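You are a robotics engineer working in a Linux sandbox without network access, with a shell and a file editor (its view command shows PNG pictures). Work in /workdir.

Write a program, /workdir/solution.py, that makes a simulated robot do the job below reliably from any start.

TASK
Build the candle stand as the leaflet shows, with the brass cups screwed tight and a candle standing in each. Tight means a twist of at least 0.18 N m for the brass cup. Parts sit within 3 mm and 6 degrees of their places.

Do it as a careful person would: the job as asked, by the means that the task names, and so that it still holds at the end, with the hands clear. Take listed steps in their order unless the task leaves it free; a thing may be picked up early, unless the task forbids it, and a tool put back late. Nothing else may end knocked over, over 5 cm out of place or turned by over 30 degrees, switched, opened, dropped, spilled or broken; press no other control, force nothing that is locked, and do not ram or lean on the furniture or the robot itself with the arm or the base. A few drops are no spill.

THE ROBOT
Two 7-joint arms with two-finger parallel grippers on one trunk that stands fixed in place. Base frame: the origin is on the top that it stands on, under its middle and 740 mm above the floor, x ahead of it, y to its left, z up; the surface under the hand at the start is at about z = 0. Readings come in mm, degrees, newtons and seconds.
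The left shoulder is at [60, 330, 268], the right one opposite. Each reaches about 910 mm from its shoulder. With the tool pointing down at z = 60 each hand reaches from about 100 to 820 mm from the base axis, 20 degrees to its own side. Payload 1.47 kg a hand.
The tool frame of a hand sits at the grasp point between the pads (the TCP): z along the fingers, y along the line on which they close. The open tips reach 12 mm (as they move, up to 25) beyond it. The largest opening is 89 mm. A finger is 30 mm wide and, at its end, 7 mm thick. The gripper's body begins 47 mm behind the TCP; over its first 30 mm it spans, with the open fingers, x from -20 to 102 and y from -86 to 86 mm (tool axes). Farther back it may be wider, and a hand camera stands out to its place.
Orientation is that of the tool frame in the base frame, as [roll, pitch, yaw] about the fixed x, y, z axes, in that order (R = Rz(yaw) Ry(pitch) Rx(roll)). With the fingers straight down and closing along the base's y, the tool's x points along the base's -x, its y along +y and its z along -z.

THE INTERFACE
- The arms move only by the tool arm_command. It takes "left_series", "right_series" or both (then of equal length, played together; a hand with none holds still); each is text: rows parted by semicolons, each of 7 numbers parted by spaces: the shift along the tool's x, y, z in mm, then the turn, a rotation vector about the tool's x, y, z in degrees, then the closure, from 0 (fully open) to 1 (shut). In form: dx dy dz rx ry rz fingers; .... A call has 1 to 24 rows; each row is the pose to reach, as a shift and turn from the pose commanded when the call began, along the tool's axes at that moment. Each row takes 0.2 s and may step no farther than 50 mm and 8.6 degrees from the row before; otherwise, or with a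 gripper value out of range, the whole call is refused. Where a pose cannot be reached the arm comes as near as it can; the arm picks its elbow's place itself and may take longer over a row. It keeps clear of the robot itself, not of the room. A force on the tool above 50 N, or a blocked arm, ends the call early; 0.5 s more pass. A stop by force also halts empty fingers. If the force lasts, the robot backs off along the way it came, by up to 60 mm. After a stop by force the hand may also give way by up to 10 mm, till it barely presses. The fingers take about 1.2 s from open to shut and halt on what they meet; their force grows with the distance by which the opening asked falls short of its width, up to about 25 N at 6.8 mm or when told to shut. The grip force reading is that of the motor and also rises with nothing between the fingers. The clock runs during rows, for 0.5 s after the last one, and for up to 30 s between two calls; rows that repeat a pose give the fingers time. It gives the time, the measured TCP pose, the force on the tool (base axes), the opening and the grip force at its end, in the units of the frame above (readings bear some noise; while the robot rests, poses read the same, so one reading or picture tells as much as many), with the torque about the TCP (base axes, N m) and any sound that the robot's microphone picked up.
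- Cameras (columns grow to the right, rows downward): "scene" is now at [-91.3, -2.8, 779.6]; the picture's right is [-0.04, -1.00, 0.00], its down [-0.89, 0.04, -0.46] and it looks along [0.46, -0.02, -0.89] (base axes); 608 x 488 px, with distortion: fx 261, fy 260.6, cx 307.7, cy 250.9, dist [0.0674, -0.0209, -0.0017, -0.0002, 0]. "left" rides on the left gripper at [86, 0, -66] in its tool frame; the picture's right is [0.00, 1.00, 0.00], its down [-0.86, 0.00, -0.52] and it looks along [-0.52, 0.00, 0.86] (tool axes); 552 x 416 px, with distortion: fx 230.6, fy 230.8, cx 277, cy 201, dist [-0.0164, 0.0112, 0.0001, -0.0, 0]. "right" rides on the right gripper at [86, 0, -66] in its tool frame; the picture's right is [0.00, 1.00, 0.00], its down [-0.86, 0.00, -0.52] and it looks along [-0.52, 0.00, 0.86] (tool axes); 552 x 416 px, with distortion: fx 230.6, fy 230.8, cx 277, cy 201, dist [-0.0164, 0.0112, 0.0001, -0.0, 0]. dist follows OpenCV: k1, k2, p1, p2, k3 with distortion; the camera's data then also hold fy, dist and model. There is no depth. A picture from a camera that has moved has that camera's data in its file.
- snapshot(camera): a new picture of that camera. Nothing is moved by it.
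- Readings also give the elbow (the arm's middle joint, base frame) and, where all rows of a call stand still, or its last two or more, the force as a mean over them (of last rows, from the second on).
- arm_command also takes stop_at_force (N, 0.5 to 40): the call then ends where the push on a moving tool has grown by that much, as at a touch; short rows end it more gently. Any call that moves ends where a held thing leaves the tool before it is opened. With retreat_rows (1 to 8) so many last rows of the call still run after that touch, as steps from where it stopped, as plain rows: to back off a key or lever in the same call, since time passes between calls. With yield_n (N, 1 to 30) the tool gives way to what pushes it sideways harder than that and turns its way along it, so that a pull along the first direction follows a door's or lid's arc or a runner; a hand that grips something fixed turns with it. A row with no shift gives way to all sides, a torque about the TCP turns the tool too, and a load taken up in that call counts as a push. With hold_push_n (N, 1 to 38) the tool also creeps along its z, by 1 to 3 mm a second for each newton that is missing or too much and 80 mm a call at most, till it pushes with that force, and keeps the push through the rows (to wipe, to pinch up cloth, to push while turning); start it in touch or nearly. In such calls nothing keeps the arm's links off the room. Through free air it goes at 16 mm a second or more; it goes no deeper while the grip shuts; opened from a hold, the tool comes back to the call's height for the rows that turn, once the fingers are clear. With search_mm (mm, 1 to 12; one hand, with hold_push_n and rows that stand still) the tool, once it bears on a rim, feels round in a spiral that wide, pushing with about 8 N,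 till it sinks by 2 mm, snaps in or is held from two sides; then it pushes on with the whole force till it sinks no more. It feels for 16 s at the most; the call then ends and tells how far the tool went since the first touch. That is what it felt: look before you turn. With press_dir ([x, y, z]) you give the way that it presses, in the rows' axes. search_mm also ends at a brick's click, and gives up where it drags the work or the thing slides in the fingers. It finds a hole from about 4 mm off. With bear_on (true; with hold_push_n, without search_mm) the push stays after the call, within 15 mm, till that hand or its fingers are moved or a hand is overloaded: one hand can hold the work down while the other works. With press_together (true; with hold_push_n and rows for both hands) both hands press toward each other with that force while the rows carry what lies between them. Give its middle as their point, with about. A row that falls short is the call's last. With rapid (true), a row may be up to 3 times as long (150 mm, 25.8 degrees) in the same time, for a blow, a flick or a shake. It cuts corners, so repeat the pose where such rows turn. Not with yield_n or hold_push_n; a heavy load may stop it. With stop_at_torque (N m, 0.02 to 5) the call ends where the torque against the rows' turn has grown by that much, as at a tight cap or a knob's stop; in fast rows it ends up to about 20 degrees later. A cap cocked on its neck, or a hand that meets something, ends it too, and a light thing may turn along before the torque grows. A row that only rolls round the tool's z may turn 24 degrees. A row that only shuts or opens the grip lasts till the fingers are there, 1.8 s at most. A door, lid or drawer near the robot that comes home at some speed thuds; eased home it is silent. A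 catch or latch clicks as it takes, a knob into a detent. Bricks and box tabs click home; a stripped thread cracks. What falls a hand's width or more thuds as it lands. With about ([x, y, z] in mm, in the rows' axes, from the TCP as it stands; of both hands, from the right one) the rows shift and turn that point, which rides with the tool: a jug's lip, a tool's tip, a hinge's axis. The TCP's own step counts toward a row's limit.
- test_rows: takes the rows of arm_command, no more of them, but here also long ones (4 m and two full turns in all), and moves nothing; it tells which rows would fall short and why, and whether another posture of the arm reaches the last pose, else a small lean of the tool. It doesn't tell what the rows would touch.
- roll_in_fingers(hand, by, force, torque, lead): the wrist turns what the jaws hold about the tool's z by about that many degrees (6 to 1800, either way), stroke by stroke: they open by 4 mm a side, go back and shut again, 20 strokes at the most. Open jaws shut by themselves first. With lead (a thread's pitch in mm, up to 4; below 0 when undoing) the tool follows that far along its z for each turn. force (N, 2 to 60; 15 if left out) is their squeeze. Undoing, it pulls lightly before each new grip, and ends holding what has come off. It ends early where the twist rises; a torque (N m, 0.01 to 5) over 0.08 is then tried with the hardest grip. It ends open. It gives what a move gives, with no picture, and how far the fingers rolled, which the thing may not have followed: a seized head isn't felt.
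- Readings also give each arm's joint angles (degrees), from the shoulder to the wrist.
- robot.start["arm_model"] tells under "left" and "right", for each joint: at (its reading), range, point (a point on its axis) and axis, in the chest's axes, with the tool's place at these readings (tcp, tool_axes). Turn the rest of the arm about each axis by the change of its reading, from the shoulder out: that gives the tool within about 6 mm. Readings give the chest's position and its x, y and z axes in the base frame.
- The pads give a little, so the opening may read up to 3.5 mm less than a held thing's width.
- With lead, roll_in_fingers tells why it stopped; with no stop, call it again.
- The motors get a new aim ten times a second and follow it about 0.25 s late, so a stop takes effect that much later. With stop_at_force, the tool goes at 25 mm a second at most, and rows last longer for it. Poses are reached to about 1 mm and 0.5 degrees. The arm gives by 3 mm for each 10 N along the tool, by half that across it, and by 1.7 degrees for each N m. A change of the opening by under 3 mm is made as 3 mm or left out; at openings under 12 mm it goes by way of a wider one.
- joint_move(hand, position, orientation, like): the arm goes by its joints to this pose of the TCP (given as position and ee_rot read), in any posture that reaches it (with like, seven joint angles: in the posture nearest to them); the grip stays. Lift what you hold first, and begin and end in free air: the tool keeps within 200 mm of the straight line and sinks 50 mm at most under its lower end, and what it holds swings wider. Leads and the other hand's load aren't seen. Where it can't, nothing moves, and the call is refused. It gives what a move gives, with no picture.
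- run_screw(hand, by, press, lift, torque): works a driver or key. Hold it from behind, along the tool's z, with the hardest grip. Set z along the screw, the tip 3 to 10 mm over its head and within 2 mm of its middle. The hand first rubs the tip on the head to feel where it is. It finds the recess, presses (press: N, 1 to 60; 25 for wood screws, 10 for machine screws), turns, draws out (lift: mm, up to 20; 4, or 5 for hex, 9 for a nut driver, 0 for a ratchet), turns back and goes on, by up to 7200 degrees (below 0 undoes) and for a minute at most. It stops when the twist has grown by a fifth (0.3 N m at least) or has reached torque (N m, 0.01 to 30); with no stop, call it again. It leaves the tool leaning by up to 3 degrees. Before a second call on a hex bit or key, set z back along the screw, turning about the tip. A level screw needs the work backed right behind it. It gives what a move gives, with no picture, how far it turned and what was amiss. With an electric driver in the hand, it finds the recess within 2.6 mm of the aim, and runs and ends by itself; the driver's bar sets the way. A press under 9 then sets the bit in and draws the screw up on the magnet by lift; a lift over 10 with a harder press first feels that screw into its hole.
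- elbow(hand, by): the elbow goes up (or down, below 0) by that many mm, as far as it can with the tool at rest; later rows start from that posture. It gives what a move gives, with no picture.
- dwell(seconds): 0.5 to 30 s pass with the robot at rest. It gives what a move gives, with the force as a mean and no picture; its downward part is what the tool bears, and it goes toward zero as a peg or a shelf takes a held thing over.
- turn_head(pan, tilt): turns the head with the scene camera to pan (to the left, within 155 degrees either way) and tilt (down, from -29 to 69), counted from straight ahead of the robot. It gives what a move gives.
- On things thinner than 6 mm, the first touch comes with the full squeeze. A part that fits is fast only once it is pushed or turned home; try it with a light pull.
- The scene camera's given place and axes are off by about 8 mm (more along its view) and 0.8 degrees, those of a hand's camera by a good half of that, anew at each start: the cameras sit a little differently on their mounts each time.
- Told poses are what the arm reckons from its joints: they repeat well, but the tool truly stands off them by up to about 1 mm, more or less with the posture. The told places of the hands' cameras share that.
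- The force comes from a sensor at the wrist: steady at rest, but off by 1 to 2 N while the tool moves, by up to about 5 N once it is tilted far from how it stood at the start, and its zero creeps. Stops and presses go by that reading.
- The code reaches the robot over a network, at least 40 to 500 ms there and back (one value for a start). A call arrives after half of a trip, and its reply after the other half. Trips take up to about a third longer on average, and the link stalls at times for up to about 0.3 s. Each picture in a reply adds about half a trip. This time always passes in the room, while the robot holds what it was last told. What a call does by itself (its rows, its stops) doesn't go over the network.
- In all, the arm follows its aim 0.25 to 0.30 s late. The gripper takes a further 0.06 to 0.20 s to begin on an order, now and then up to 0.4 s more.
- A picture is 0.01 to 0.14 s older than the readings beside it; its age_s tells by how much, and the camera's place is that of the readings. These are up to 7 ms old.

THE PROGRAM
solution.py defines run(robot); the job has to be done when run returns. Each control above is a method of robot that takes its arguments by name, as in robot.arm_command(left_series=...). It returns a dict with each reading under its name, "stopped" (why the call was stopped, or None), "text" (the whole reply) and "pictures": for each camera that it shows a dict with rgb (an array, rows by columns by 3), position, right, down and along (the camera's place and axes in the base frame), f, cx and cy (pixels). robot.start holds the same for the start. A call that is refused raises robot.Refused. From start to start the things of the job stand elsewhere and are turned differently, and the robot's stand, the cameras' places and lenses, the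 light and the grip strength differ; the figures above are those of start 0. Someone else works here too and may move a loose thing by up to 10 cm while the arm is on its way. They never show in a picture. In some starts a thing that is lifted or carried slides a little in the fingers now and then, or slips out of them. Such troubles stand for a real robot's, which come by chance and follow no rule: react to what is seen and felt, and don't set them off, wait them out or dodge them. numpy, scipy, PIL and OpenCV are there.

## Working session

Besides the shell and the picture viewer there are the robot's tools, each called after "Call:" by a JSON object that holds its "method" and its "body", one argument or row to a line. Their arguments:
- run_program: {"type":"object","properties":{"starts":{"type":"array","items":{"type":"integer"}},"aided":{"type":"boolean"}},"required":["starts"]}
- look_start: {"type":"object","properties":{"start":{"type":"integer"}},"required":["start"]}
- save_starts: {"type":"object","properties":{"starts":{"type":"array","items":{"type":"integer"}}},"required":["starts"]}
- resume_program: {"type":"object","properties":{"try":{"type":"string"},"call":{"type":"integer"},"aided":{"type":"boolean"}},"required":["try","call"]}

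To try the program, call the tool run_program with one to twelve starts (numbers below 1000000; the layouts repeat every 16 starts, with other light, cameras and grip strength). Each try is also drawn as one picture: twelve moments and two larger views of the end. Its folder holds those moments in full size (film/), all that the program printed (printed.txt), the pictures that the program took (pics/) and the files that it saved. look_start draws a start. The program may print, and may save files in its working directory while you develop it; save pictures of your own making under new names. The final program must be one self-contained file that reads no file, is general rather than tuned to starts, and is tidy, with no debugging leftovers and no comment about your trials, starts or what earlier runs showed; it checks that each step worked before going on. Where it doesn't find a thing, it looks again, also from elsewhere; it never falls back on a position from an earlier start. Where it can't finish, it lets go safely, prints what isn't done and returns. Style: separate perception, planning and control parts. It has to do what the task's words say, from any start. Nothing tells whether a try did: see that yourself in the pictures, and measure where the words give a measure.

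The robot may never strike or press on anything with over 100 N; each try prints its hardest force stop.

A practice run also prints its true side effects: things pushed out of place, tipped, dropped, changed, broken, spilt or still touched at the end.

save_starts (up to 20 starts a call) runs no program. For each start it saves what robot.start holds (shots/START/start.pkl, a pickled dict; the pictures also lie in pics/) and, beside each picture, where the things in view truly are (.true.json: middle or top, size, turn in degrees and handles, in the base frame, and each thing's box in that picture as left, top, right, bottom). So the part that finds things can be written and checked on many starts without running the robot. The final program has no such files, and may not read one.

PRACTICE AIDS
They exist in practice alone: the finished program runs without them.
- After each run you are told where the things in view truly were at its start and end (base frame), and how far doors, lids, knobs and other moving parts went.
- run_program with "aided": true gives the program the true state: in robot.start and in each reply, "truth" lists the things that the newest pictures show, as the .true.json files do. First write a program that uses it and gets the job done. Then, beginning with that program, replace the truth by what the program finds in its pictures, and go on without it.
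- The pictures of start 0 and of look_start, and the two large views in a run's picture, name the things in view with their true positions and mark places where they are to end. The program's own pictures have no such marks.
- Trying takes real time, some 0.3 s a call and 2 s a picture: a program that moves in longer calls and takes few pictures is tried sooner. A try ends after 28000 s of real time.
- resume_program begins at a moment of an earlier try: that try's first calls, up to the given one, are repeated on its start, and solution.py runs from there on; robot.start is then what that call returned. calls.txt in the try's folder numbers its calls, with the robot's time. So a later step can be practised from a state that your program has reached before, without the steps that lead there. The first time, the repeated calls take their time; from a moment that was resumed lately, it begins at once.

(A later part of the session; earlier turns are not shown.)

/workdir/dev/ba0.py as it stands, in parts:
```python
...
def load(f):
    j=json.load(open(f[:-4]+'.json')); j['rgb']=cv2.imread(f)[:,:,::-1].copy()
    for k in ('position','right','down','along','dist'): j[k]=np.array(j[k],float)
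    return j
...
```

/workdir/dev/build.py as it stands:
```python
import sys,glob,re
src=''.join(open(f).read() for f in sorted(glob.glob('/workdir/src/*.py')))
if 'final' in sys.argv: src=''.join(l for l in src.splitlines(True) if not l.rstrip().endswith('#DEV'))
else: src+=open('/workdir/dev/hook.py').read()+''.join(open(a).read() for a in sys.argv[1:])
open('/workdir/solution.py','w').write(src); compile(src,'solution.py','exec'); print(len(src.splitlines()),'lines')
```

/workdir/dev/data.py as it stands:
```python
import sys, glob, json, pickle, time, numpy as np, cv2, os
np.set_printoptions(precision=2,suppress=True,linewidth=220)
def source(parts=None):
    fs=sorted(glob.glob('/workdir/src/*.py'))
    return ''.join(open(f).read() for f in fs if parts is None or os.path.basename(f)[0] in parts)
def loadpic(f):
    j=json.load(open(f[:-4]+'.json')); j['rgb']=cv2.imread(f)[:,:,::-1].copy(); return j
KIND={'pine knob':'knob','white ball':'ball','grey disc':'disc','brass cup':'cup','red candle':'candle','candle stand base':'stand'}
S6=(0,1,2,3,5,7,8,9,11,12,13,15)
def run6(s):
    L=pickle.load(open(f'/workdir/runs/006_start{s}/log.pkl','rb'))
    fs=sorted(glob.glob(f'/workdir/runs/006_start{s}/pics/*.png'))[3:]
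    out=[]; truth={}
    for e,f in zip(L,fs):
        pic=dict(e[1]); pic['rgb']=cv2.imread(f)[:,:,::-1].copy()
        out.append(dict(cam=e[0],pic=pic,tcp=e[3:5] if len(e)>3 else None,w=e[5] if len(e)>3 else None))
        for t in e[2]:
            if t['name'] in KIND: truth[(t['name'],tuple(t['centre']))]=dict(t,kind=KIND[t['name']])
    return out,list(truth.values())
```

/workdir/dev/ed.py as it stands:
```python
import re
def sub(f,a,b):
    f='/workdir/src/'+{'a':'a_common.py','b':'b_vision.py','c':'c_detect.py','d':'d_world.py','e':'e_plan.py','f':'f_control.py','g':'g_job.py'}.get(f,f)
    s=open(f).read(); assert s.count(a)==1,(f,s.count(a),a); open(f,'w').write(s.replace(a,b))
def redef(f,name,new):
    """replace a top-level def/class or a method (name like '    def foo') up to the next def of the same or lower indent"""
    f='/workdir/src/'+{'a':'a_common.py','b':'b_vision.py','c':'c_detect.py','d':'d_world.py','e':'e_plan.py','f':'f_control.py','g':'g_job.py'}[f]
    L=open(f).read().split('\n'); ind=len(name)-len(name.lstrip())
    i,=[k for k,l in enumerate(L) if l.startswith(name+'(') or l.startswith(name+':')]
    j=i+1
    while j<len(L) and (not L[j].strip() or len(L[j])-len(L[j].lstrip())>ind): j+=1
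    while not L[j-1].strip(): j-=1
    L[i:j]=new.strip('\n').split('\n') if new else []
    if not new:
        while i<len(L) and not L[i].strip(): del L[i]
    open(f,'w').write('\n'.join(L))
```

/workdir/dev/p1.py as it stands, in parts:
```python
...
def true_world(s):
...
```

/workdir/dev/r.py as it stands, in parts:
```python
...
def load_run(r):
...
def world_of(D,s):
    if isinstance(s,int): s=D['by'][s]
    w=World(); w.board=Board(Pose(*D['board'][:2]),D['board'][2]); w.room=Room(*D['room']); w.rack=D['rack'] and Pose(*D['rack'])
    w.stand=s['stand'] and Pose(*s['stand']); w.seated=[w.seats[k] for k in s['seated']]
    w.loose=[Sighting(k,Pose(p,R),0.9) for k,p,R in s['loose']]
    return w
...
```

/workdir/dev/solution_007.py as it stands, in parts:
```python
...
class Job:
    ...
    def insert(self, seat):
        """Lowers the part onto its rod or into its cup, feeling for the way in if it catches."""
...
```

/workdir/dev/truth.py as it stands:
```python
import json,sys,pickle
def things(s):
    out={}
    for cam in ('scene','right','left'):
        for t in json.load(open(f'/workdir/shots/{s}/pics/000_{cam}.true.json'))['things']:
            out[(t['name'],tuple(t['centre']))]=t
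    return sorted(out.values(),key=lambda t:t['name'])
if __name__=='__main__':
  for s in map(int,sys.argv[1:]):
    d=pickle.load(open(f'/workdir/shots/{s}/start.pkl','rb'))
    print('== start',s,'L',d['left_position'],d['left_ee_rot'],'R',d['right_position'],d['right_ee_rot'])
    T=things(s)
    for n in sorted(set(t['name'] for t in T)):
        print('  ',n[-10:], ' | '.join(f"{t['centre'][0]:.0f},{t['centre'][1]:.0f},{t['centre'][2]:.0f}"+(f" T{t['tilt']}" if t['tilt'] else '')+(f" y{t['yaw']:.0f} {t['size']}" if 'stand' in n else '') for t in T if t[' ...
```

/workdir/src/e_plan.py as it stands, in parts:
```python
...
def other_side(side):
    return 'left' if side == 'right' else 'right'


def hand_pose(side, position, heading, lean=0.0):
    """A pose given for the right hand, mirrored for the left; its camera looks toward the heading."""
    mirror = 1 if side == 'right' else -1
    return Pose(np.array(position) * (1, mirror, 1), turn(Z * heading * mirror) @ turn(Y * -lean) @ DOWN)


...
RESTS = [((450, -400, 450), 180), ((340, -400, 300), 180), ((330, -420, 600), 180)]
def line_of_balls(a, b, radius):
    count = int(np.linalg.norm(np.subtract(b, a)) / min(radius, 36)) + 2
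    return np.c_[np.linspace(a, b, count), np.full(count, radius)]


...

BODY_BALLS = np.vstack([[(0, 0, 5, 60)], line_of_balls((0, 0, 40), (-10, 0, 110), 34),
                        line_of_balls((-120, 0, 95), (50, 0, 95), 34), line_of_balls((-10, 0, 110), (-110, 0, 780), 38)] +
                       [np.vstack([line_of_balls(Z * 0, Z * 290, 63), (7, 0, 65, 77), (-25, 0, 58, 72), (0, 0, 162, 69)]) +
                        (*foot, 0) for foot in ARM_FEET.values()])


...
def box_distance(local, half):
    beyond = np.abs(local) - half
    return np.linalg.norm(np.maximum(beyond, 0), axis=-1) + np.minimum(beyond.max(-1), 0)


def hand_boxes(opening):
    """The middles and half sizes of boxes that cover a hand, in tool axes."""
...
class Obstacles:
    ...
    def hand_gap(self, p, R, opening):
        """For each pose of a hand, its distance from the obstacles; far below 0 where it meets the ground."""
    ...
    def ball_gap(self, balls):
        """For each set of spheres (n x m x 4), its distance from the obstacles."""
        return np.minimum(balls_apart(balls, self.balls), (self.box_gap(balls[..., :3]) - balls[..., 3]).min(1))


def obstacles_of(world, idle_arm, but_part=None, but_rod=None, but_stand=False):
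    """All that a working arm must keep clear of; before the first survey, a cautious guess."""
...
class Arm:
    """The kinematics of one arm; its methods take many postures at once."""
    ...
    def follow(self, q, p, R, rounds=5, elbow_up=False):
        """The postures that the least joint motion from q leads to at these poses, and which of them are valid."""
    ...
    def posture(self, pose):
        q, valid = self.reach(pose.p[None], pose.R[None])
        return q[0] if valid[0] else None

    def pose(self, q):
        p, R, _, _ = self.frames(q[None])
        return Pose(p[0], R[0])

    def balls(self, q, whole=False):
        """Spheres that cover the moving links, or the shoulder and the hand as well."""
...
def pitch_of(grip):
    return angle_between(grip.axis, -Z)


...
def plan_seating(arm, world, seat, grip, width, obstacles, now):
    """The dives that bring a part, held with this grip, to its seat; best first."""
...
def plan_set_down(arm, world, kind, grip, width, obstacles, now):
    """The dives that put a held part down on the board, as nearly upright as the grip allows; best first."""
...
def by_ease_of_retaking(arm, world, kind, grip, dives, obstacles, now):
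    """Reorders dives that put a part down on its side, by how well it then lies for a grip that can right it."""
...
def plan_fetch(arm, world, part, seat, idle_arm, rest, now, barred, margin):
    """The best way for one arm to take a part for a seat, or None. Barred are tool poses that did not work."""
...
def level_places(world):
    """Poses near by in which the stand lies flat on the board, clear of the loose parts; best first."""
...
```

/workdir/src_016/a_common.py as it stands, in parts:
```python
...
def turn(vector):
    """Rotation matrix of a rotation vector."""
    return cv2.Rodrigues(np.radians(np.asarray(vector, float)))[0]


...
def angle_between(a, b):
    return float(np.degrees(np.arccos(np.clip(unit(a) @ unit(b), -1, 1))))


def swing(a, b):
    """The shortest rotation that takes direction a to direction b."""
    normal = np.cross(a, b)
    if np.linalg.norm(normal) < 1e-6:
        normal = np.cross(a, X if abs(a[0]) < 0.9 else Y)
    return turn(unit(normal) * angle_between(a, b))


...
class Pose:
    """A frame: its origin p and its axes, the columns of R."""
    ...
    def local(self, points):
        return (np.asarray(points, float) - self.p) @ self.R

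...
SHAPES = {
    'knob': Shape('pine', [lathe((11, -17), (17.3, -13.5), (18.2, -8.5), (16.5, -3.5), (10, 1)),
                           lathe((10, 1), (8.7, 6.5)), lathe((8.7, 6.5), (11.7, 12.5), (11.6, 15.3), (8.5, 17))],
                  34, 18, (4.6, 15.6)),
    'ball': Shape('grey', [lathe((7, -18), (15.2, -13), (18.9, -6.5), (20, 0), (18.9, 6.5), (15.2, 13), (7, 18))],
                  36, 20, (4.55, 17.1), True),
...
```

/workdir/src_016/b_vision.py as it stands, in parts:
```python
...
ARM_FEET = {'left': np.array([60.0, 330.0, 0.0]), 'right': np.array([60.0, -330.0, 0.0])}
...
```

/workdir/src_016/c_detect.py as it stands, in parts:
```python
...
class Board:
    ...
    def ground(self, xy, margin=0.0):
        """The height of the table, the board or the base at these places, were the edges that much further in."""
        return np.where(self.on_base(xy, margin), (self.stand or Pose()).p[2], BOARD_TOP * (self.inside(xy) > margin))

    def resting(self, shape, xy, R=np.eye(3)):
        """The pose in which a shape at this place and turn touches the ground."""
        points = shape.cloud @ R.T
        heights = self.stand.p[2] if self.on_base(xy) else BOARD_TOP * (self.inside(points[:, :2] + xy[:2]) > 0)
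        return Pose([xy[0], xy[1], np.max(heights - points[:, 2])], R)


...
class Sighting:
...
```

```bash
cd /workdir; for s in 56 49 21; do echo == $s; grep -E "FETCH|SETBACK|DROP|WORLD" runs/016_start$s/log.txt | cut -c1-200 | tail -9; done
```

```text
== 56
1377 SETBACK no cup was found that a hand can take
1432 WORLD stand [253.  -72.2  37. ] tilt 0.0 missing [] cup[ 231 -140   54] T49 q0.81 candle[ 458 -304   68] T0 q0.76 candle[ 458 -424   68] T0 q0.68 candle[ 459 -364   68] T0 q0.63
1432 SETBACK no cup was found that a hand can take
1487 WORLD stand [253.  -72.2  37. ] tilt 0.0 missing [] cup[ 231 -140   54] T49 q0.85 candle[ 458 -304   68] T0 q0.76 candle[ 458 -424   68] T0 q0.65 candle[ 459 -364   68] T0 q0.61
1487 SETBACK no cup was found that a hand can take
1543 WORLD stand [253.  -72.1  37. ] tilt 0.0 missing [] cup[ 231 -140   54] T49 q0.83 candle[ 458 -304   68] T0 q0.77 candle[ 458 -424   68] T0 q0.70 candle[ 459 -364   68] T0 q0.64
1543 SETBACK no cup was found that a hand can take
1600 WORLD stand [253.1 -72.2  37. ] tilt 0.0 missing [] cup[ 231 -140   54] T49 q0.84 candle[ 458 -304   68] T0 q0.74 candle[ 458 -424   68] T0 q0.67 candle[ 459 -364   68] T0 q0.61
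1600 SETBACK no cup was found that a hand can take
== 49
1466 SETBACK no candle was found that a hand can take
1518 WORLD stand [166.8  18.1  37. ] tilt 0.0 missing [] candle[137 -20  48] T89 q0.86
1518 SETBACK no candle was found that a hand can take
1569 WORLD stand [166.3  18.3  37. ] tilt 0.0 missing [] candle[133 -19  48] T90 q0.56
1569 SETBACK no candle was found that a hand can take
1617 WORLD stand [166.3  18.3  37. ] tilt 0.0 missing [] candle[137 -20  48] T89 q0.86
1617 SETBACK no candle was found that a hand can take
1670 WORLD stand [166.6  18.3  37. ] tilt 0.0 missing [] candle[133 -19  49] T91 q0.57
1670 SETBACK no candle was found that a hand can take
== 21
826 SETBACK the left hand cannot get at the cup that way
826 FETCH cup [148.8 296.3  17.2] tilt 101 right cost 51.1 lean 38 pitch 94 [-0.   0.  14.8] rough
836 SETBACK the right hand cannot get at the cup that way
836 SETBACK no cup was found that a hand can take
882 WORLD stand [233.9  -6.1  37. ] tilt 0.0 missing [] cup[149 297  19] T111 q0.66 candle[ 508 -254   68] T0 q0.83 candle[ 507 -374   68] T0 q0.77 candle[ 508 -314   68] T0 q0.76
882 SETBACK no cup was found that a hand can take
928 WORLD stand [233.9  -6.2  37. ] tilt 0.0 missing [] cup[151 296  19] T104 q0.70 candle[ 508 -254   68] T0 q0.85 candle[ 507 -374   68] T0 q0.82 candle[ 508 -314   68] T0 q0.78
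928 FETCH cup [150.7 296.   19.1] tilt 104 left cost 32.9 lean 38 pitch 142 [-0.  -0.1 14.8] rough
938 SETBACK the cup does not lie as it seemed to
```

```bash
cd /workdir; grep -hE "FETCH knob \[ *4[0-9]\." runs/*_start9/log.txt runs/*_start41/log.txt | cut -c1-150; ls dev/*.py | tr '\n' ' '; cat dev/h5.py | head -50
```

```text
149 FETCH knob [ 44.7 231.7  17. ] tilt 0 left cost 15.4 lean 38 pitch 38 [ 4.8  0.  13.4] True
159 FETCH knob [ 42.9 232.   17. ] tilt 0 left cost 15.5 lean 38 pitch 38 [ 4.8  0.  13.4] True
163 FETCH knob [ 47.8 225.7  20.4] tilt 51 left cost 25.8 lean 28 pitch 75 [-0.2  0.  16.9] False
167 FETCH knob [ 41.8 232.1  17. ] tilt 0 left cost 15.5 lean 38 pitch 38 [ 4.8  0.  13.4] True
dev/ba0.py dev/build.py dev/c1.py dev/c2.py dev/c3.py dev/c4.py dev/c5.py dev/c6.py dev/c7.py dev/data.py dev/ed.py dev/eng.py dev/f1.py dev/f2.py dev/f3.py dev/f4.py dev/f5.py dev/f6.py dev/f7.py dev/fh1.py dev/fh2.py dev/g1.py dev/h1.py dev/h2.py dev/h3.py dev/h4.py dev/h5.py dev/h6.py dev/h7.py dev/h8.py dev/hook.py dev/k1.py dev/k2.py dev/k3.py dev/kin0.py dev/lib0.py dev/lib1.py dev/m1.py dev/mont.py dev/n1.py dev/o1.py dev/ov0.py dev/ov1.py dev/p1.py dev/p2.py dev/p3.py dev/p4.py dev/q1.py dev/r.py dev/s1.py dev/s2.py dev/s3.py dev/s4.py dev/s5.py dev/s6.py dev/solution_007.py dev/t1.py dev/t2.py dev/t3.py dev/t4.py dev/t5.py dev/truth.py dev/x1.py dev/x2.py dev/x_drop.py dev/x_self.py from r import *
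import r
r.VERB=False
for run in sorted(glob.glob('/workdir/runs/%s_start*'%sys.argv[1])):
    D=load_run(run.split('/')[-1]); prev=None; out=[]
    for s in D['shots']:
        if s['load'] and not (prev and prev['load']):
            t=held_truth(s); tool=Pose(*s['tool']); kind,p,R=s['load']
            if t:
                d=t[0]-p; T=(tool@Pose(p,R)).tilt
                out.append('%d%s %.1f,%.1f,%.1f T%d/%.0f w%.1f'%(s['n'],kind[0:2],*d,t[1],T,s['w']))
        prev=s
    print(run[-7:],' | '.join(out))
```

```bash
cd /workdir; ls -d runs/*_start9 runs/*_start41 runs/*_start25 2>/dev/null | tr '\n' ' '; echo; for r in runs/01[2-6]_start9 runs/01[2-6]_start41; do [ -f $r/log.txt ] && { echo == $r; grep -E "FETCH knob|SETBACK|WORLD|REFUSED" $r/log.txt | cut -c1-260 | head -8; }; done; cat dev/x_self.py; cat dev/s6.py | head -40
```

```text
runs/006_start9 runs/011_start9 runs/012_start9 runs/013_start41 
== runs/012_start9
48 WORLD stand [167.1 -23.7  37. ] tilt 0.0 missing [] knob[324 -20  26] T0 q0.99 knob[306 312  26] T0 q0.98 knob[ 43 232  17] T0 q0.89 ball[ 337 -230   26] T0 q0.99 ball[ 599 -304   19] T79 q0.97 ball[ 165 -420   27] T0 q0.92 disc[ 232 -450   19] T0 q0.78 dis
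85 FETCH knob [323.9 -20.2  25.9] tilt 0 left cost 2.1 lean 0 pitch 0 [0.  0.  9.6] True
126 FETCH knob [305.6 311.8  26. ] tilt 0 left cost 5.0 lean 0 pitch 0 [0.  0.  9.6] True
159 FETCH knob [ 42.9 232.   17. ] tilt 0 left cost 15.5 lean 38 pitch 38 [ 4.8  0.  13.4] True
336 SETBACK the ball on the outer rod did not go on
474 SETBACK the ball has turned in the fingers
498 SETBACK the ball does not lie as it seemed to
710 SETBACK the right hand did not get through (stopped in row 4 (right hand): the held thing left the tool; the commanded pose is now the measured one)
== runs/013_start41
50 WORLD stand [166.6 -23.7  37. ] tilt 0.0 missing [] knob[306 312  26] T0 q0.99 knob[324 -20  26] T0 q0.99 knob[ 48 226  20] T51 q0.92 ball[ 337 -230   27] T0 q0.99 ball[ 599 -303   19] T80 q0.95 ball[ 166 -420   27] T0 q0.89 disc[195 290  19] T0 q0.78 disc[
85 FETCH knob [323.7 -19.7  26. ] tilt 0 left cost 2.3 lean 0 pitch 0 [0.  0.  9.6] True
127 FETCH knob [305.6 312.   25.9] tilt 0 left cost 4.9 lean 0 pitch 0 [0.  0.  9.6] True
163 FETCH knob [ 47.8 225.7  20.4] tilt 51 left cost 25.8 lean 28 pitch 75 [-0.2  0.  16.9] False
167 SETBACK the knob is not where it was
167 FETCH knob [ 41.8 232.1  17. ] tilt 0 left cost 15.5 lean 38 pitch 38 [ 4.8  0.  13.4] True


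def run(robot):
    job = Job(robot); log_begin(job); _L['until'] = 1e9
    rng = np.random.default_rng(int(abs(robot.start['pictures']['scene']['rgb'].astype(int).sum()) % 100000))
    out = []
    job.rest('left'); job.rest('right')
    def goal_at(xy, z, heading, lean): return Pose([*xy, z], turn(Z * heading) @ turn(Y * lean) @ DOWN)
    for side in ('right', 'left'):
        arm, hand = job.arms[side], job.hands[side]; hand.open_to(58); done = 0
        while done < 22:
            centre = [ARM_FEET[side], ARM_FEET[side], np.zeros(3), ARM_FEET[other_side(side)]][rng.integers(4)]
            a = rng.uniform(-np.pi, np.pi); xy = centre[:2] + rng.uniform(80, 220) * np.array([np.cos(a), np.sin(a)])
            if xy[0] < -60 or abs(xy[1]) > 480: continue
            heading, lean = rng.uniform(0, 360), rng.uniform(-50, 50) * (rng.random() < 0.7)
            ob = job.obstacles(side); g = goal_at(xy, 32, heading, lean)
            dive, = plan_dives(arm, [g], way_in(g), ob, 58, 45, hand.posture, margin=-5)
            if not dive or arm.gap(dive.posture[None], ob, 58)[0] < 2: continue
            try: ok = job.travel(side, dive.hover, dive.posture)
            except Setback as e: ok = False
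            out.append(dict(kind='hover', side=side, ok=ok, q=dive.posture, now=hand.posture))
            done += 0.4
            if not ok: continue
            done += 0.6; tests = 0
            for k in range(60):
                g2 = g if k == 0 else goal_at(xy + rng.uniform(-45, 45, 2), 32, heading + rng.uniform(-35, 35), np.clip(lean + rng.uniform(-15, 15), -55, 55))
                d, = plan_dives(arm, [g2], way_in(g2), ob, 58, 45, hand.posture, margin=-8)
                if not d or abs(d.posture[6] - hand.posture[6]) > 90: continue
                poses = [Pose(d.hover.p + (d.near.p - d.hover.p) * t, g2.R) for t in np.linspace(0, 1, 11)] + [Pose(d.near.p + (g2.p - d.near.p) * t, g2.R) for t in (0.25, 0.5, 0.75, 1)]
                reply = robot.test_rows(**hand.series([hand.row_to(p) for p in poses]))
                out.append(dict(kind='test', side=side, q=hand.posture, poses=[(p.p, p.R) for p in poses], text=reply['text'][:300]))
                tests += 1
                if tests > 7: break
            _pickle.dump((robot.start['arm_model'], robot.start['chest position'], robot.start['chest axes'], out), open('self.pkl', 'wb'))
        job.rest(side)
    print(len(out))
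import pickle,sys,collections,re
sys.path.insert(0,'/workdir')
from solution import *
from scipy.optimize import differential_evolution
np.set_printoptions(precision=1,suppress=True,linewidth=200)
rows,hov=pickle.load(open('/tmp/self_rows.pkl','rb'))
tests=[rows[i:i+15] for i in range(0,len(rows),15)]
data=[]
for t in tests:
    b=[r for r in t if r['first']]
    if b and 'body' not in b[0]['why']: t=[r for r in t if not r['bad'] and not r['after']]
    for r in t:
        if r['after']: continue
        f=min(ARM_FEET.values(),key=lambda f:np.linalg.norm(r['p']-f))
        if np.linalg.norm((r['p']-f)[:2])<230: data.append((r['p']-f,r['R'],r['first'],np.sign(f[1])))
P=np.array([d[0] for d in data]); R=np.array([d[1] for d in data]); bad=np.array([d[2] for d in data])
print(len(P),bad.sum())
mid,half=hand_boxes(58)
def gaps(B):
    loc=(B[None,:,:3]-P[:,None])@R
    return (box_distance(loc[:,:,None]-mid,half).min(2)-B[:,3]).min(1)
def loss(g): return np.clip(g[bad],0,None).sum()+np.clip(-g[~bad],0,None).sum()/3
def model(v): return np.array([[v[0],0,v[1],v[2]],[v[3],0,v[4],v[5]],[0,0,v[6],v[7]],[0,0,230,v[8]],[0,0,290,v[8]]])
from scipy.optimize import minimize
best=None
for x0 in ([10,70,80,-20,70,80,150,68,62],[0,40,85,0,110,80,180,65,62],[20,90,66,-30,90,66,130,70,60]):
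    r=minimize(lambda v:loss(gaps(model(v))),x0,method='Powell',options=dict(maxfev=500,xtol=0.5))
    g=gaps(model(r.x)); print(r.fun,r.x,'bad gaps',np.sort(g[bad])[[0,5,-20,-10,-5,-3,-2,-1]],'ok gaps',np.sort(g[~bad])[[0,2,5,10,20,50]])
```

```bash
cd /workdir/dev; cat > /tmp/t1.py <<'EOF'
import sys; sys.path.insert(0,'/workdir/dev')
from p1 import *
w,arms,st=true_world(9)
pl=level_places(w); w.stand=pl[0]
restq={(h,k):arms[h].posture(hand_pose(h,*RESTS[k])) for h in arms for k in range(len(RESTS))}
idle=lambda h,k: arms[other_side(h)].balls(restq[other_side(h),k][None],True)[0]
part=[p for p in w.loose if p.kind=='knob' and p.pose.p[0]<60][0]
w.loose=[p for p in w.loose if p.kind!='knob' or p is part]; w.seated=w.seats[:2]
for m in (2,0,-1,-3):
  for h in arms:
    f=plan_fetch(arms[h],w,part,w.seats[2],idle(h,0),0,restq[h,0],[],m)
    if not f: print(m,h,None); continue
    t=f.grasp.tool; mid,half=hand_boxes(f.grasp.opening)
    g=box_distance(t.local(BODY_BALLS[:,:3])[:,None]-mid,half)-BODY_BALLS[:,3:]
    i,j=np.unravel_index(g.argmin(),g.shape)
    print(m,h,'cost %.1f'%f.cost,'pitch %.0f'%pitch_of(f.grasp.grip),t.axis,t.R[:,0],f.grasp.grip.p,'gap %.1f'%g.min(),BODY_BALLS[i],'box',j,mid[j])
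EOF
python3 /tmp/t1.py; awk '$1>=159 && $1<=185' ../runs/012_start9/log.txt | cut -c1-170 | head -14;  python3 - <<'EOF'
import sys; sys.path.insert(0,'/workdir/dev')
from r import *
D=load_run('012_start9')
for s in D['shots']:
    if 159<s['clock']<185:
        t=Pose(*s['tool']); mid,half=hand_boxes(54)
        goal=Pose([43,232,17],np.eye(3))
        print(s['n'],t.p,t.axis,t.R[:,0])
EOF
```

```text
2 left None
2 right None
0 left None
0 right None
-1 left cost 19.8 pitch 38 [ 0.    0.61 -0.79] [-0.   -0.79 -0.61] [ 4.83  0.   13.37] gap 10.3 [ 67. 330.  65.  77.] box 5 [  0.   -30.5   16.67]
-1 right None
-3 left cost 19.8 pitch 38 [ 0.    0.61 -0.79] [-0.   -0.79 -0.61] [ 4.83  0.   13.37] gap 10.3 [ 67. 330.  65.  77.] box 5 [  0.   -30.5   16.67]
-3 right cost 32.6 pitch 30 [ 0.13  0.48 -0.87] [-0.22 -0.84 -0.5 ] [ 5.75  0.   12.75] gap 7.1 [ 35. 330.  58.  72.] box 9 [ 0.   30.5  16.67]
159   . 83 arm_c l [170.8, 77.6, 200.3] w 49.5 F [-0.1, 0.3, 0.1] q [ 63 -40   4 156   2  63   6] 
159 FETCH knob [ 42.9 232.   17. ] tilt 0 left cost 15.5 lean 38 pitch 38 [ 4.8  0.  13.4] True
163   . 84 joint l [43.0, 227.2, 230.7] w 49.5 F [-0.3, -0.3, 0.2] q [ 91 -42   2 152   3 107   2] 
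163 test every row is in reach
164   . 85 arm_c l [43.2, 227.2, 230.6] w 53.7 F [-0.4, 0.0, 0.0] q [ 91 -41   2 152   3 107   2] 
164   pic 29 l base[174, -24, 83] y91 T0 knob[43, 233, 17] y-5 T0
164 refit knob [ 43.2 232.5  17. ] [0.3 0.5 0. ] tilt 0/0 e 0.90 q 0.84
166   . 87 arm_c l [44.0, 228.6, 85.8] w 53.7 F [-0.6, 0.1, 0.5] q [ 89 -24   5 168   4  74   1] 
166   pic 30 l base[174, -24, 83] y91 T0 knob[43, 233, 17] y-5 T0
166 refit knob [ 42.5 232.1  16.9] [-0.8 -0.5 -0. ] tilt 0/0 e 0.60 q 0.49
170   . 89 arm_c l [42.6, 227.5, 30.3] w 53.7 F [-0.6, 0.0, 0.2] q [ 89 -10   6 169   4  58   1] {'stop_at_force': 6}
172   . 90 arm_c l [42.6, 227.6, 30.4] w 36.3 F [-0.6, 0.0, 0.2] q [ 89 -10   6 169   4  58   1] 
174   . 91 arm_c l [42.8, 227.5, 86.2] w 36.3 F [-0.6, 0.0, -0.1] q [ 91 -24   4 168   4  74   2] 
176   . 92 arm_c l [42.3, 228.1, 230.0] w 36.3 F [-0.5, -0.1, -0.3] q [ 91 -41   3 152   3 107   2] 
29 [ 43.2 227.2 230.6] [ 0.    0.61 -0.79] [ 0.   -0.79 -0.61]
30 [ 44.  228.6  85.8] [ 0.    0.61 -0.79] [ 0.   -0.79 -0.61]
31 [177.3 -27.1 231.7] [-0.44  0.42 -0.79] [ 0.57 -0.55 -0.61]
32 [179.1 -28.1 214.2] [-0.41  0.39 -0.82] [ 0.59 -0.57 -0.57]
```

```bash
cd /workdir/dev; cat >> /tmp/t1.py <<'EOF'
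f=plan_fetch(arms['left'],w,part,w.seats[2],idle('left',0),0,restq['left',0],[],-1)
q=f.dive.posture[None]; arm=arms['left']
for pose in (f.dive.hover,Pose((f.dive.hover.p+f.dive.near.p)/2,f.dive.near.R),f.dive.near,f.dive.goal):
    q,ok=arm.follow(q,pose.p[None],pose.R[None]); B=arm.balls(q)[0]
    g=cdist(B[:,:3],BODY_BALLS[:,:3])-B[:,3:]-BODY_BALLS[:,3]; i,j=np.unravel_index(g.argmin(),g.shape)
    ob=obstacles_of(w,idle('left',0),but_part=part)
    print(q.round(),g.min(),i,B[i],BODY_BALLS[j],ob.hand_gap(pose.p[None],pose.R[None],54),ob.ball_gap(B[None]))
EOF
sed -i 's/^for m in (2,0,-1,-3)/for m in ()/' /tmp/t1.py; python3 /tmp/t1.py
```

```text
[[ 94. -42.   0. 153.   2. 107.   4.]] 36.96958878131396 11 [ 43.    70.52 436.1   48.  ] [-57.37   0.   427.37  38.  ] [13.96] [36.97]
[[ 94. -37.   0. 162.   2.  92.   3.]] 28.422778681826628 11 [ 43.    70.52 363.87  48.  ] [-46.84   0.   356.84  38.  ] [8.85] [28.42]
[[ 94. -25.   0. 168.   3.  74.   2.]] 20.259270993639632 11 [ 43.    70.52 291.64  48.  ] [-36.32   0.   286.32  38.  ] [0.29] [20.26]
[[ 94. -10.   0. 170.   3.  58.   2.]] 14.690126994135895 11 [ 43.    70.52 236.64  48.  ] [-25.79   0.   215.79  38.  ] [10.33] [14.69]
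```

```bash
cd /workdir && python3 - <<'EOF'
import sys; sys.path.insert(0,'/workdir/dev')
from ed import *
sub('e','''BODY_BALLS = np.vstack([[(0, 0, 5, 60)], line_of_balls((0, 0, 40), (-10, 0, 110), 34),
                        line_of_balls((-120, 0, 95), (50, 0, 95), 34), line_of_balls((-10, 0, 110), (-110, 0, 780), 38)] +
                       [np.vstack([line_of_balls(Z * 0, Z * 290, 63), (7, 0, 65, 77), (-25, 0, 58, 72), (0, 0, 162, 69)]) +
                        (*foot, 0) for foot in ARM_FEET.values()])
''','''FOOT_BALLS = np.vstack([line_of_balls(Z * 0, Z * 290, 62), (7, 0, 65, 74), (-25, 0, 58, 69), (0, 0, 162, 66)])
BODY_BALLS = np.vstack([(0, 0, 5, 60), line_of_balls((0, 0, 40), (-10, 0, 110), 34),
                        line_of_balls((-120, 0, 95), (50, 0, 95), 34), line_of_balls((-10, 0, 110), (-110, 0, 780), 38),
                        *(FOOT_BALLS + (*foot, 0) for foot in ARM_FEET.values())])
''')
EOF
cd dev; python3 p1.py 9 | cut -c1-150; cat > /tmp/t2.py <<'EOF'
import sys; sys.path.insert(0,'/workdir/dev')
from r import *
import r; r.VERB=False
for run,s in (('016_start56',56),('016_start49',49),('016_start21',21),('016_start51',51)):
    D=load_run(run); sh=D['shots'][-1]; w=world_of(D,sh)
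    st=pickle.load(open(f'/workdir/shots/{s%16}/start.pkl','rb')); arms={h:Arm(h,st) for h in ('left','right')}
    restq={(h,k):arms[h].posture(hand_pose(h,*RESTS[k])) for h in arms for k in range(len(RESTS))}
    idle=lambda h,k: arms[other_side(h)].balls(restq[other_side(h),k][None],True)[0]
    seat=w.next_seat; print(run,seat,[(p.kind,p.pose.p.round(),round(p.pose.tilt)) for p in w.loose if p.kind==seat.kind],[t for t in sh['truth'] if KIND.get(t[0])==seat.kind])
    for m in (2,-3,-6):
        for h in arms:
            for p in w.loose:
                if p.kind!=seat.kind: continue
                t0=time.time(); f=plan_fetch(arms[h],w,p,seat,idle(h,0),0,restq[h,0],[],m)
                print('  ',m,h,f and 'cost %.1f lean %.0f pitch %.0f %s'%(f.cost,angle_between(f.grasp.tool.axis,-Z),pitch_of(f.grasp.grip),f.grasp.rough),'%.1fs'%(time.time()-t0))
    if s==51:
        ob=obstacles_of(w,idle('right',0),but_part=p); f=plan_fetch(arms['right'],w,p,seat,idle('right',0),0,restq['right',0],[],2)
        t0=time.time(); dv=plan_set_down(arms['right'],w,'knob',f.grasp.grip,36,ob,f.dive.posture); dv=by_ease_of_retaking(arms['right'],w,'knob',f.grasp.grip,dv,ob,f.dive.posture); print(time.time()-t0)
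        p.pose=dv[0].goal@f.grasp.grip; print(p.pose.p,p.pose.axis)
        for h in arms:
            f=plan_fetch(arms[h],w,p,seat,idle(h,0),0,restq[h,0],[],2); print(h,f and 'cost %.1f lean %.0f pitch %.0f %s'%(f.cost,angle_between(f.grasp.tool.axis,-Z),pitch_of(f.grasp.grip),f.grasp.rough))
EOF
python3 /tmp/t2.py
```

```text
== 9 move [167. -23.  37.] -> [179. -23.  37.] turn -18 [np.float64(1.0), np.float64(0.9)] 0.4s
  knob2 [306 312  26] T0 l rest0 cost 5.2 lean 0 pitch 0 grip [0.  0.  9.6]  q [  4 -47   0 155   0  73   4] legs 1 1 1.6s
  knob1 [ 43 233  17] T0 l rest0 cost 18.5 lean 38 pitch 38 grip [ 4.8  0.  13.4]  q [ 94 -42   0 153   2 107   4] legs 1 1 1.0s
  ball2 [ 165 -419   18] T0 r rest0 cost 11.0 lean 22 pitch 23 grip [10.   0.  18.7]  q [-42 -50   0 154   1  98   3] legs 1 2 2.4s
  disc1 [ 232 -450   19] T0 r rest0 cost 6.8 lean 7 pitch 7 grip [-0.   0.  17.7]  q [-34 -48   0 154  -1  82  -4] legs 1 1 2.3s
  ball1 [ 600 -303   19] T80 r rest0 cost 11.2 lean 40 pitch 60 grip [-0.   0.  15.2]  q [ -4  -2   0 130  54  34 -86] legs 1 2 1.2s
  disc1 [195 290  19] T0 l rest0 cost 10.4 lean 23 pitch 23 grip [ 8.   0.  17.7]  q [ 16 -49   0 154   0  98   1] legs 1 1 1.1s
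016_start56 cup on the middle rod [('cup', array([ 231., -140.,   54.]), 49)] [('brass cup', [253.0, 27.0, 125.0], -114.0, 0), ('brass cup', [229.0, -142.0, 55.0], 175.0, 50), ('brass cup', [251.0, -173.0, 125.0], -68.0, 0)]
   2 left None 1.0s
   2 right None 1.0s
   -3 left cost 27.8 lean 41 pitch 38 False 1.1s
   -3 right cost 28.3 lean 41 pitch 38 False 1.1s
   -6 left cost 23.3 lean 23 pitch 38 False 1.4s
   -6 right cost 22.4 lean 15 pitch 38 False 1.4s
016_start49 candle on the middle rod [('candle', array([133., -19.,  49.]), 91)] [('red candle', [170.0, -83.0, 178.0], -84.0, 0), ('red candle', [139.0, -22.0, 48.0], 91.0, 90), ('red candle', [166.0, 117.0, 178.0], 16.0, 0)]
   2 left None 0.2s
   2 right None 0.2s
   -3 left None 0.2s
   -3 right None 0.2s
   -6 left None 0.2s
   -6 right None 0.2s
016_start21 cup on the middle rod [('cup', array([151., 296.,  19.]), 104)] [('brass cup', [221.0, 93.0, 125.0], 142.0, 0), ('brass cup', [244.0, -106.0, 125.0], 168.0, 0), ('brass cup', [148.0, 295.0, 19.0], -31.0, 105)]
   2 left cost 34.9 lean 38 pitch 142 True 0.7s
   2 right cost 50.4 lean 38 pitch 142 True 0.8s
   -3 left cost 34.9 lean 38 pitch 142 True 0.8s
   -3 right cost 50.4 lean 38 pitch 142 True 0.7s
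   -6 left cost 34.9 lean 38 pitch 142 True 0.8s
   -6 right cost 49.6 lean 38 pitch 142 True 0.8s
016_start51 knob on the middle rod [] [('pine knob', [404.0, -118.0, 54.0], -69.0, 0), ('pine knob', [328.0, 16.0, 215.0], 152.0, 105), ('pine knob', [206.0, -91.0, 54.0], 161.0, 0)]
0.061084747314453125
[328.  18.  26.] [0. 0. 1.]
left cost 0.7 lean 0 pitch 0 False
right cost 0.7 lean 0 pitch 0 False
```

```bash
cd /workdir/dev; cat > /tmp/t3.py <<'EOF'
import sys; sys.path.insert(0,'/workdir/dev')
from p1 import *
rng=np.random.default_rng(1)
for s in (3,4):
  w,arms,st=true_world(s); base=[p for p in w.loose if p.kind=='candle']
  restq={(h,k):arms[h].posture(hand_pose(h,*RESTS[k])) for h in arms for k in range(len(RESTS))}
  idle=lambda h,k: arms[other_side(h)].balls(restq[other_side(h),k][None],True)[0]
  for kind,tilt in (('knob',105),('cup',104),('candle',90),('knob',105),('cup',104),('cup',50),('knob',180),('cup',180)):
    seat=[x for x in w.seats if x.kind==kind][0]
    xy=np.array([rng.uniform(330,480),rng.uniform(-250,250),0])
    p=Sighting(kind,w.ground.resting(SHAPES[kind],xy,turn(Z*rng.uniform(0,360))@turn(Y*tilt)),0.9); w.loose=base+[p]; out=[]
    for it in range(5):
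        P=[f for f in [plan_fetch(arms[h],w,p,seat,idle(h,0),0,restq[h,0],[],2) for h in arms] if f]
        if not P: out.append('NONE'); break
        f=min(P,key=lambda f:f.cost); h=f.side
        out.append('T%.0f %s c%.0f p%.0f%s'%(p.pose.tilt,h[0],f.cost,pitch_of(f.grasp.grip),'R'*f.grasp.rough))
        if not f.grasp.rough and plan_seating(arms[h],w,seat,f.grasp.grip,f.grasp.width,obstacles_of(w,idle(h,0),p,seat.rod),f.dive.posture): out.append('seat'); break
        ob=obstacles_of(w,idle(h,0),but_part=p); t0=time.time()
        dv=plan_set_down(arms[h],w,kind,f.grasp.grip,f.grasp.width,ob,f.dive.posture); dv=by_ease_of_retaking(arms[h],w,kind,f.grasp.grip,dv,ob,f.dive.posture)
        q=dv[0].goal@f.grasp.grip; p.pose=w.board.resting(SHAPES[kind],q.p,swing(Z,q.axis)); out.append('(%.1fs)'%(time.time()-t0))
    print(s,kind,xy[:2].round(),*out)
EOF
python3 /tmp/t3.py
```

```text
3 knob [407. 225.] T105 l c16 p52 seat
3 cup [472. -94.] T104 r c33 p75 (0.3s) T104 r c25 p84R (0.4s) T50 l c5 p0 seat
3 candle [454. -45.] NONE
3 knob [334. 127.] T105 r c15 p52 seat
3 cup [379. 144.] T104 l c25 p98 (0.3s) T50 l c5 p0 seat
3 cup [ 398. -183.] T50 l c22 p30 (0.1s) T0 l c1 p0 seat
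3 knob [ 361. -119.] NONE
3 cup [372.  -7.] T180 l c31 p142R (0.3s) T104 l c26 p98 (0.3s) T50 l c5 p0 seat
4 knob [474. 112.] T105 r c16 p52 seat
4 cup [ 372. -170.] T104 r c26 p98 (0.4s) T50 r c5 p0 seat
4 candle [ 407. -192.] T90 r c27 p90R (0.3s) T90 r c13 p52 seat
4 knob [447.  57.] T105 l c25 p85R (0.3s) T38 l c5 p0 seat
4 cup [336.  14.] T104 r c29 p104R (0.3s) T104 r c25 p84R (0.4s) T50 r c5 p0 seat
4 cup [339.  71.] T50 r c7 p0 seat
4 knob [ 419. -120.] T180 r c34 p142R (0.3s) T105 r c16 p52 seat
4 cup [406.   5.] T180 l c31 p142R (0.3s) T104 r c26 p98 (0.4s) T50 r c5 p0 seat
```

```bash
cd /workdir; python3 dev/build.py
```

```text
2428 lines
```

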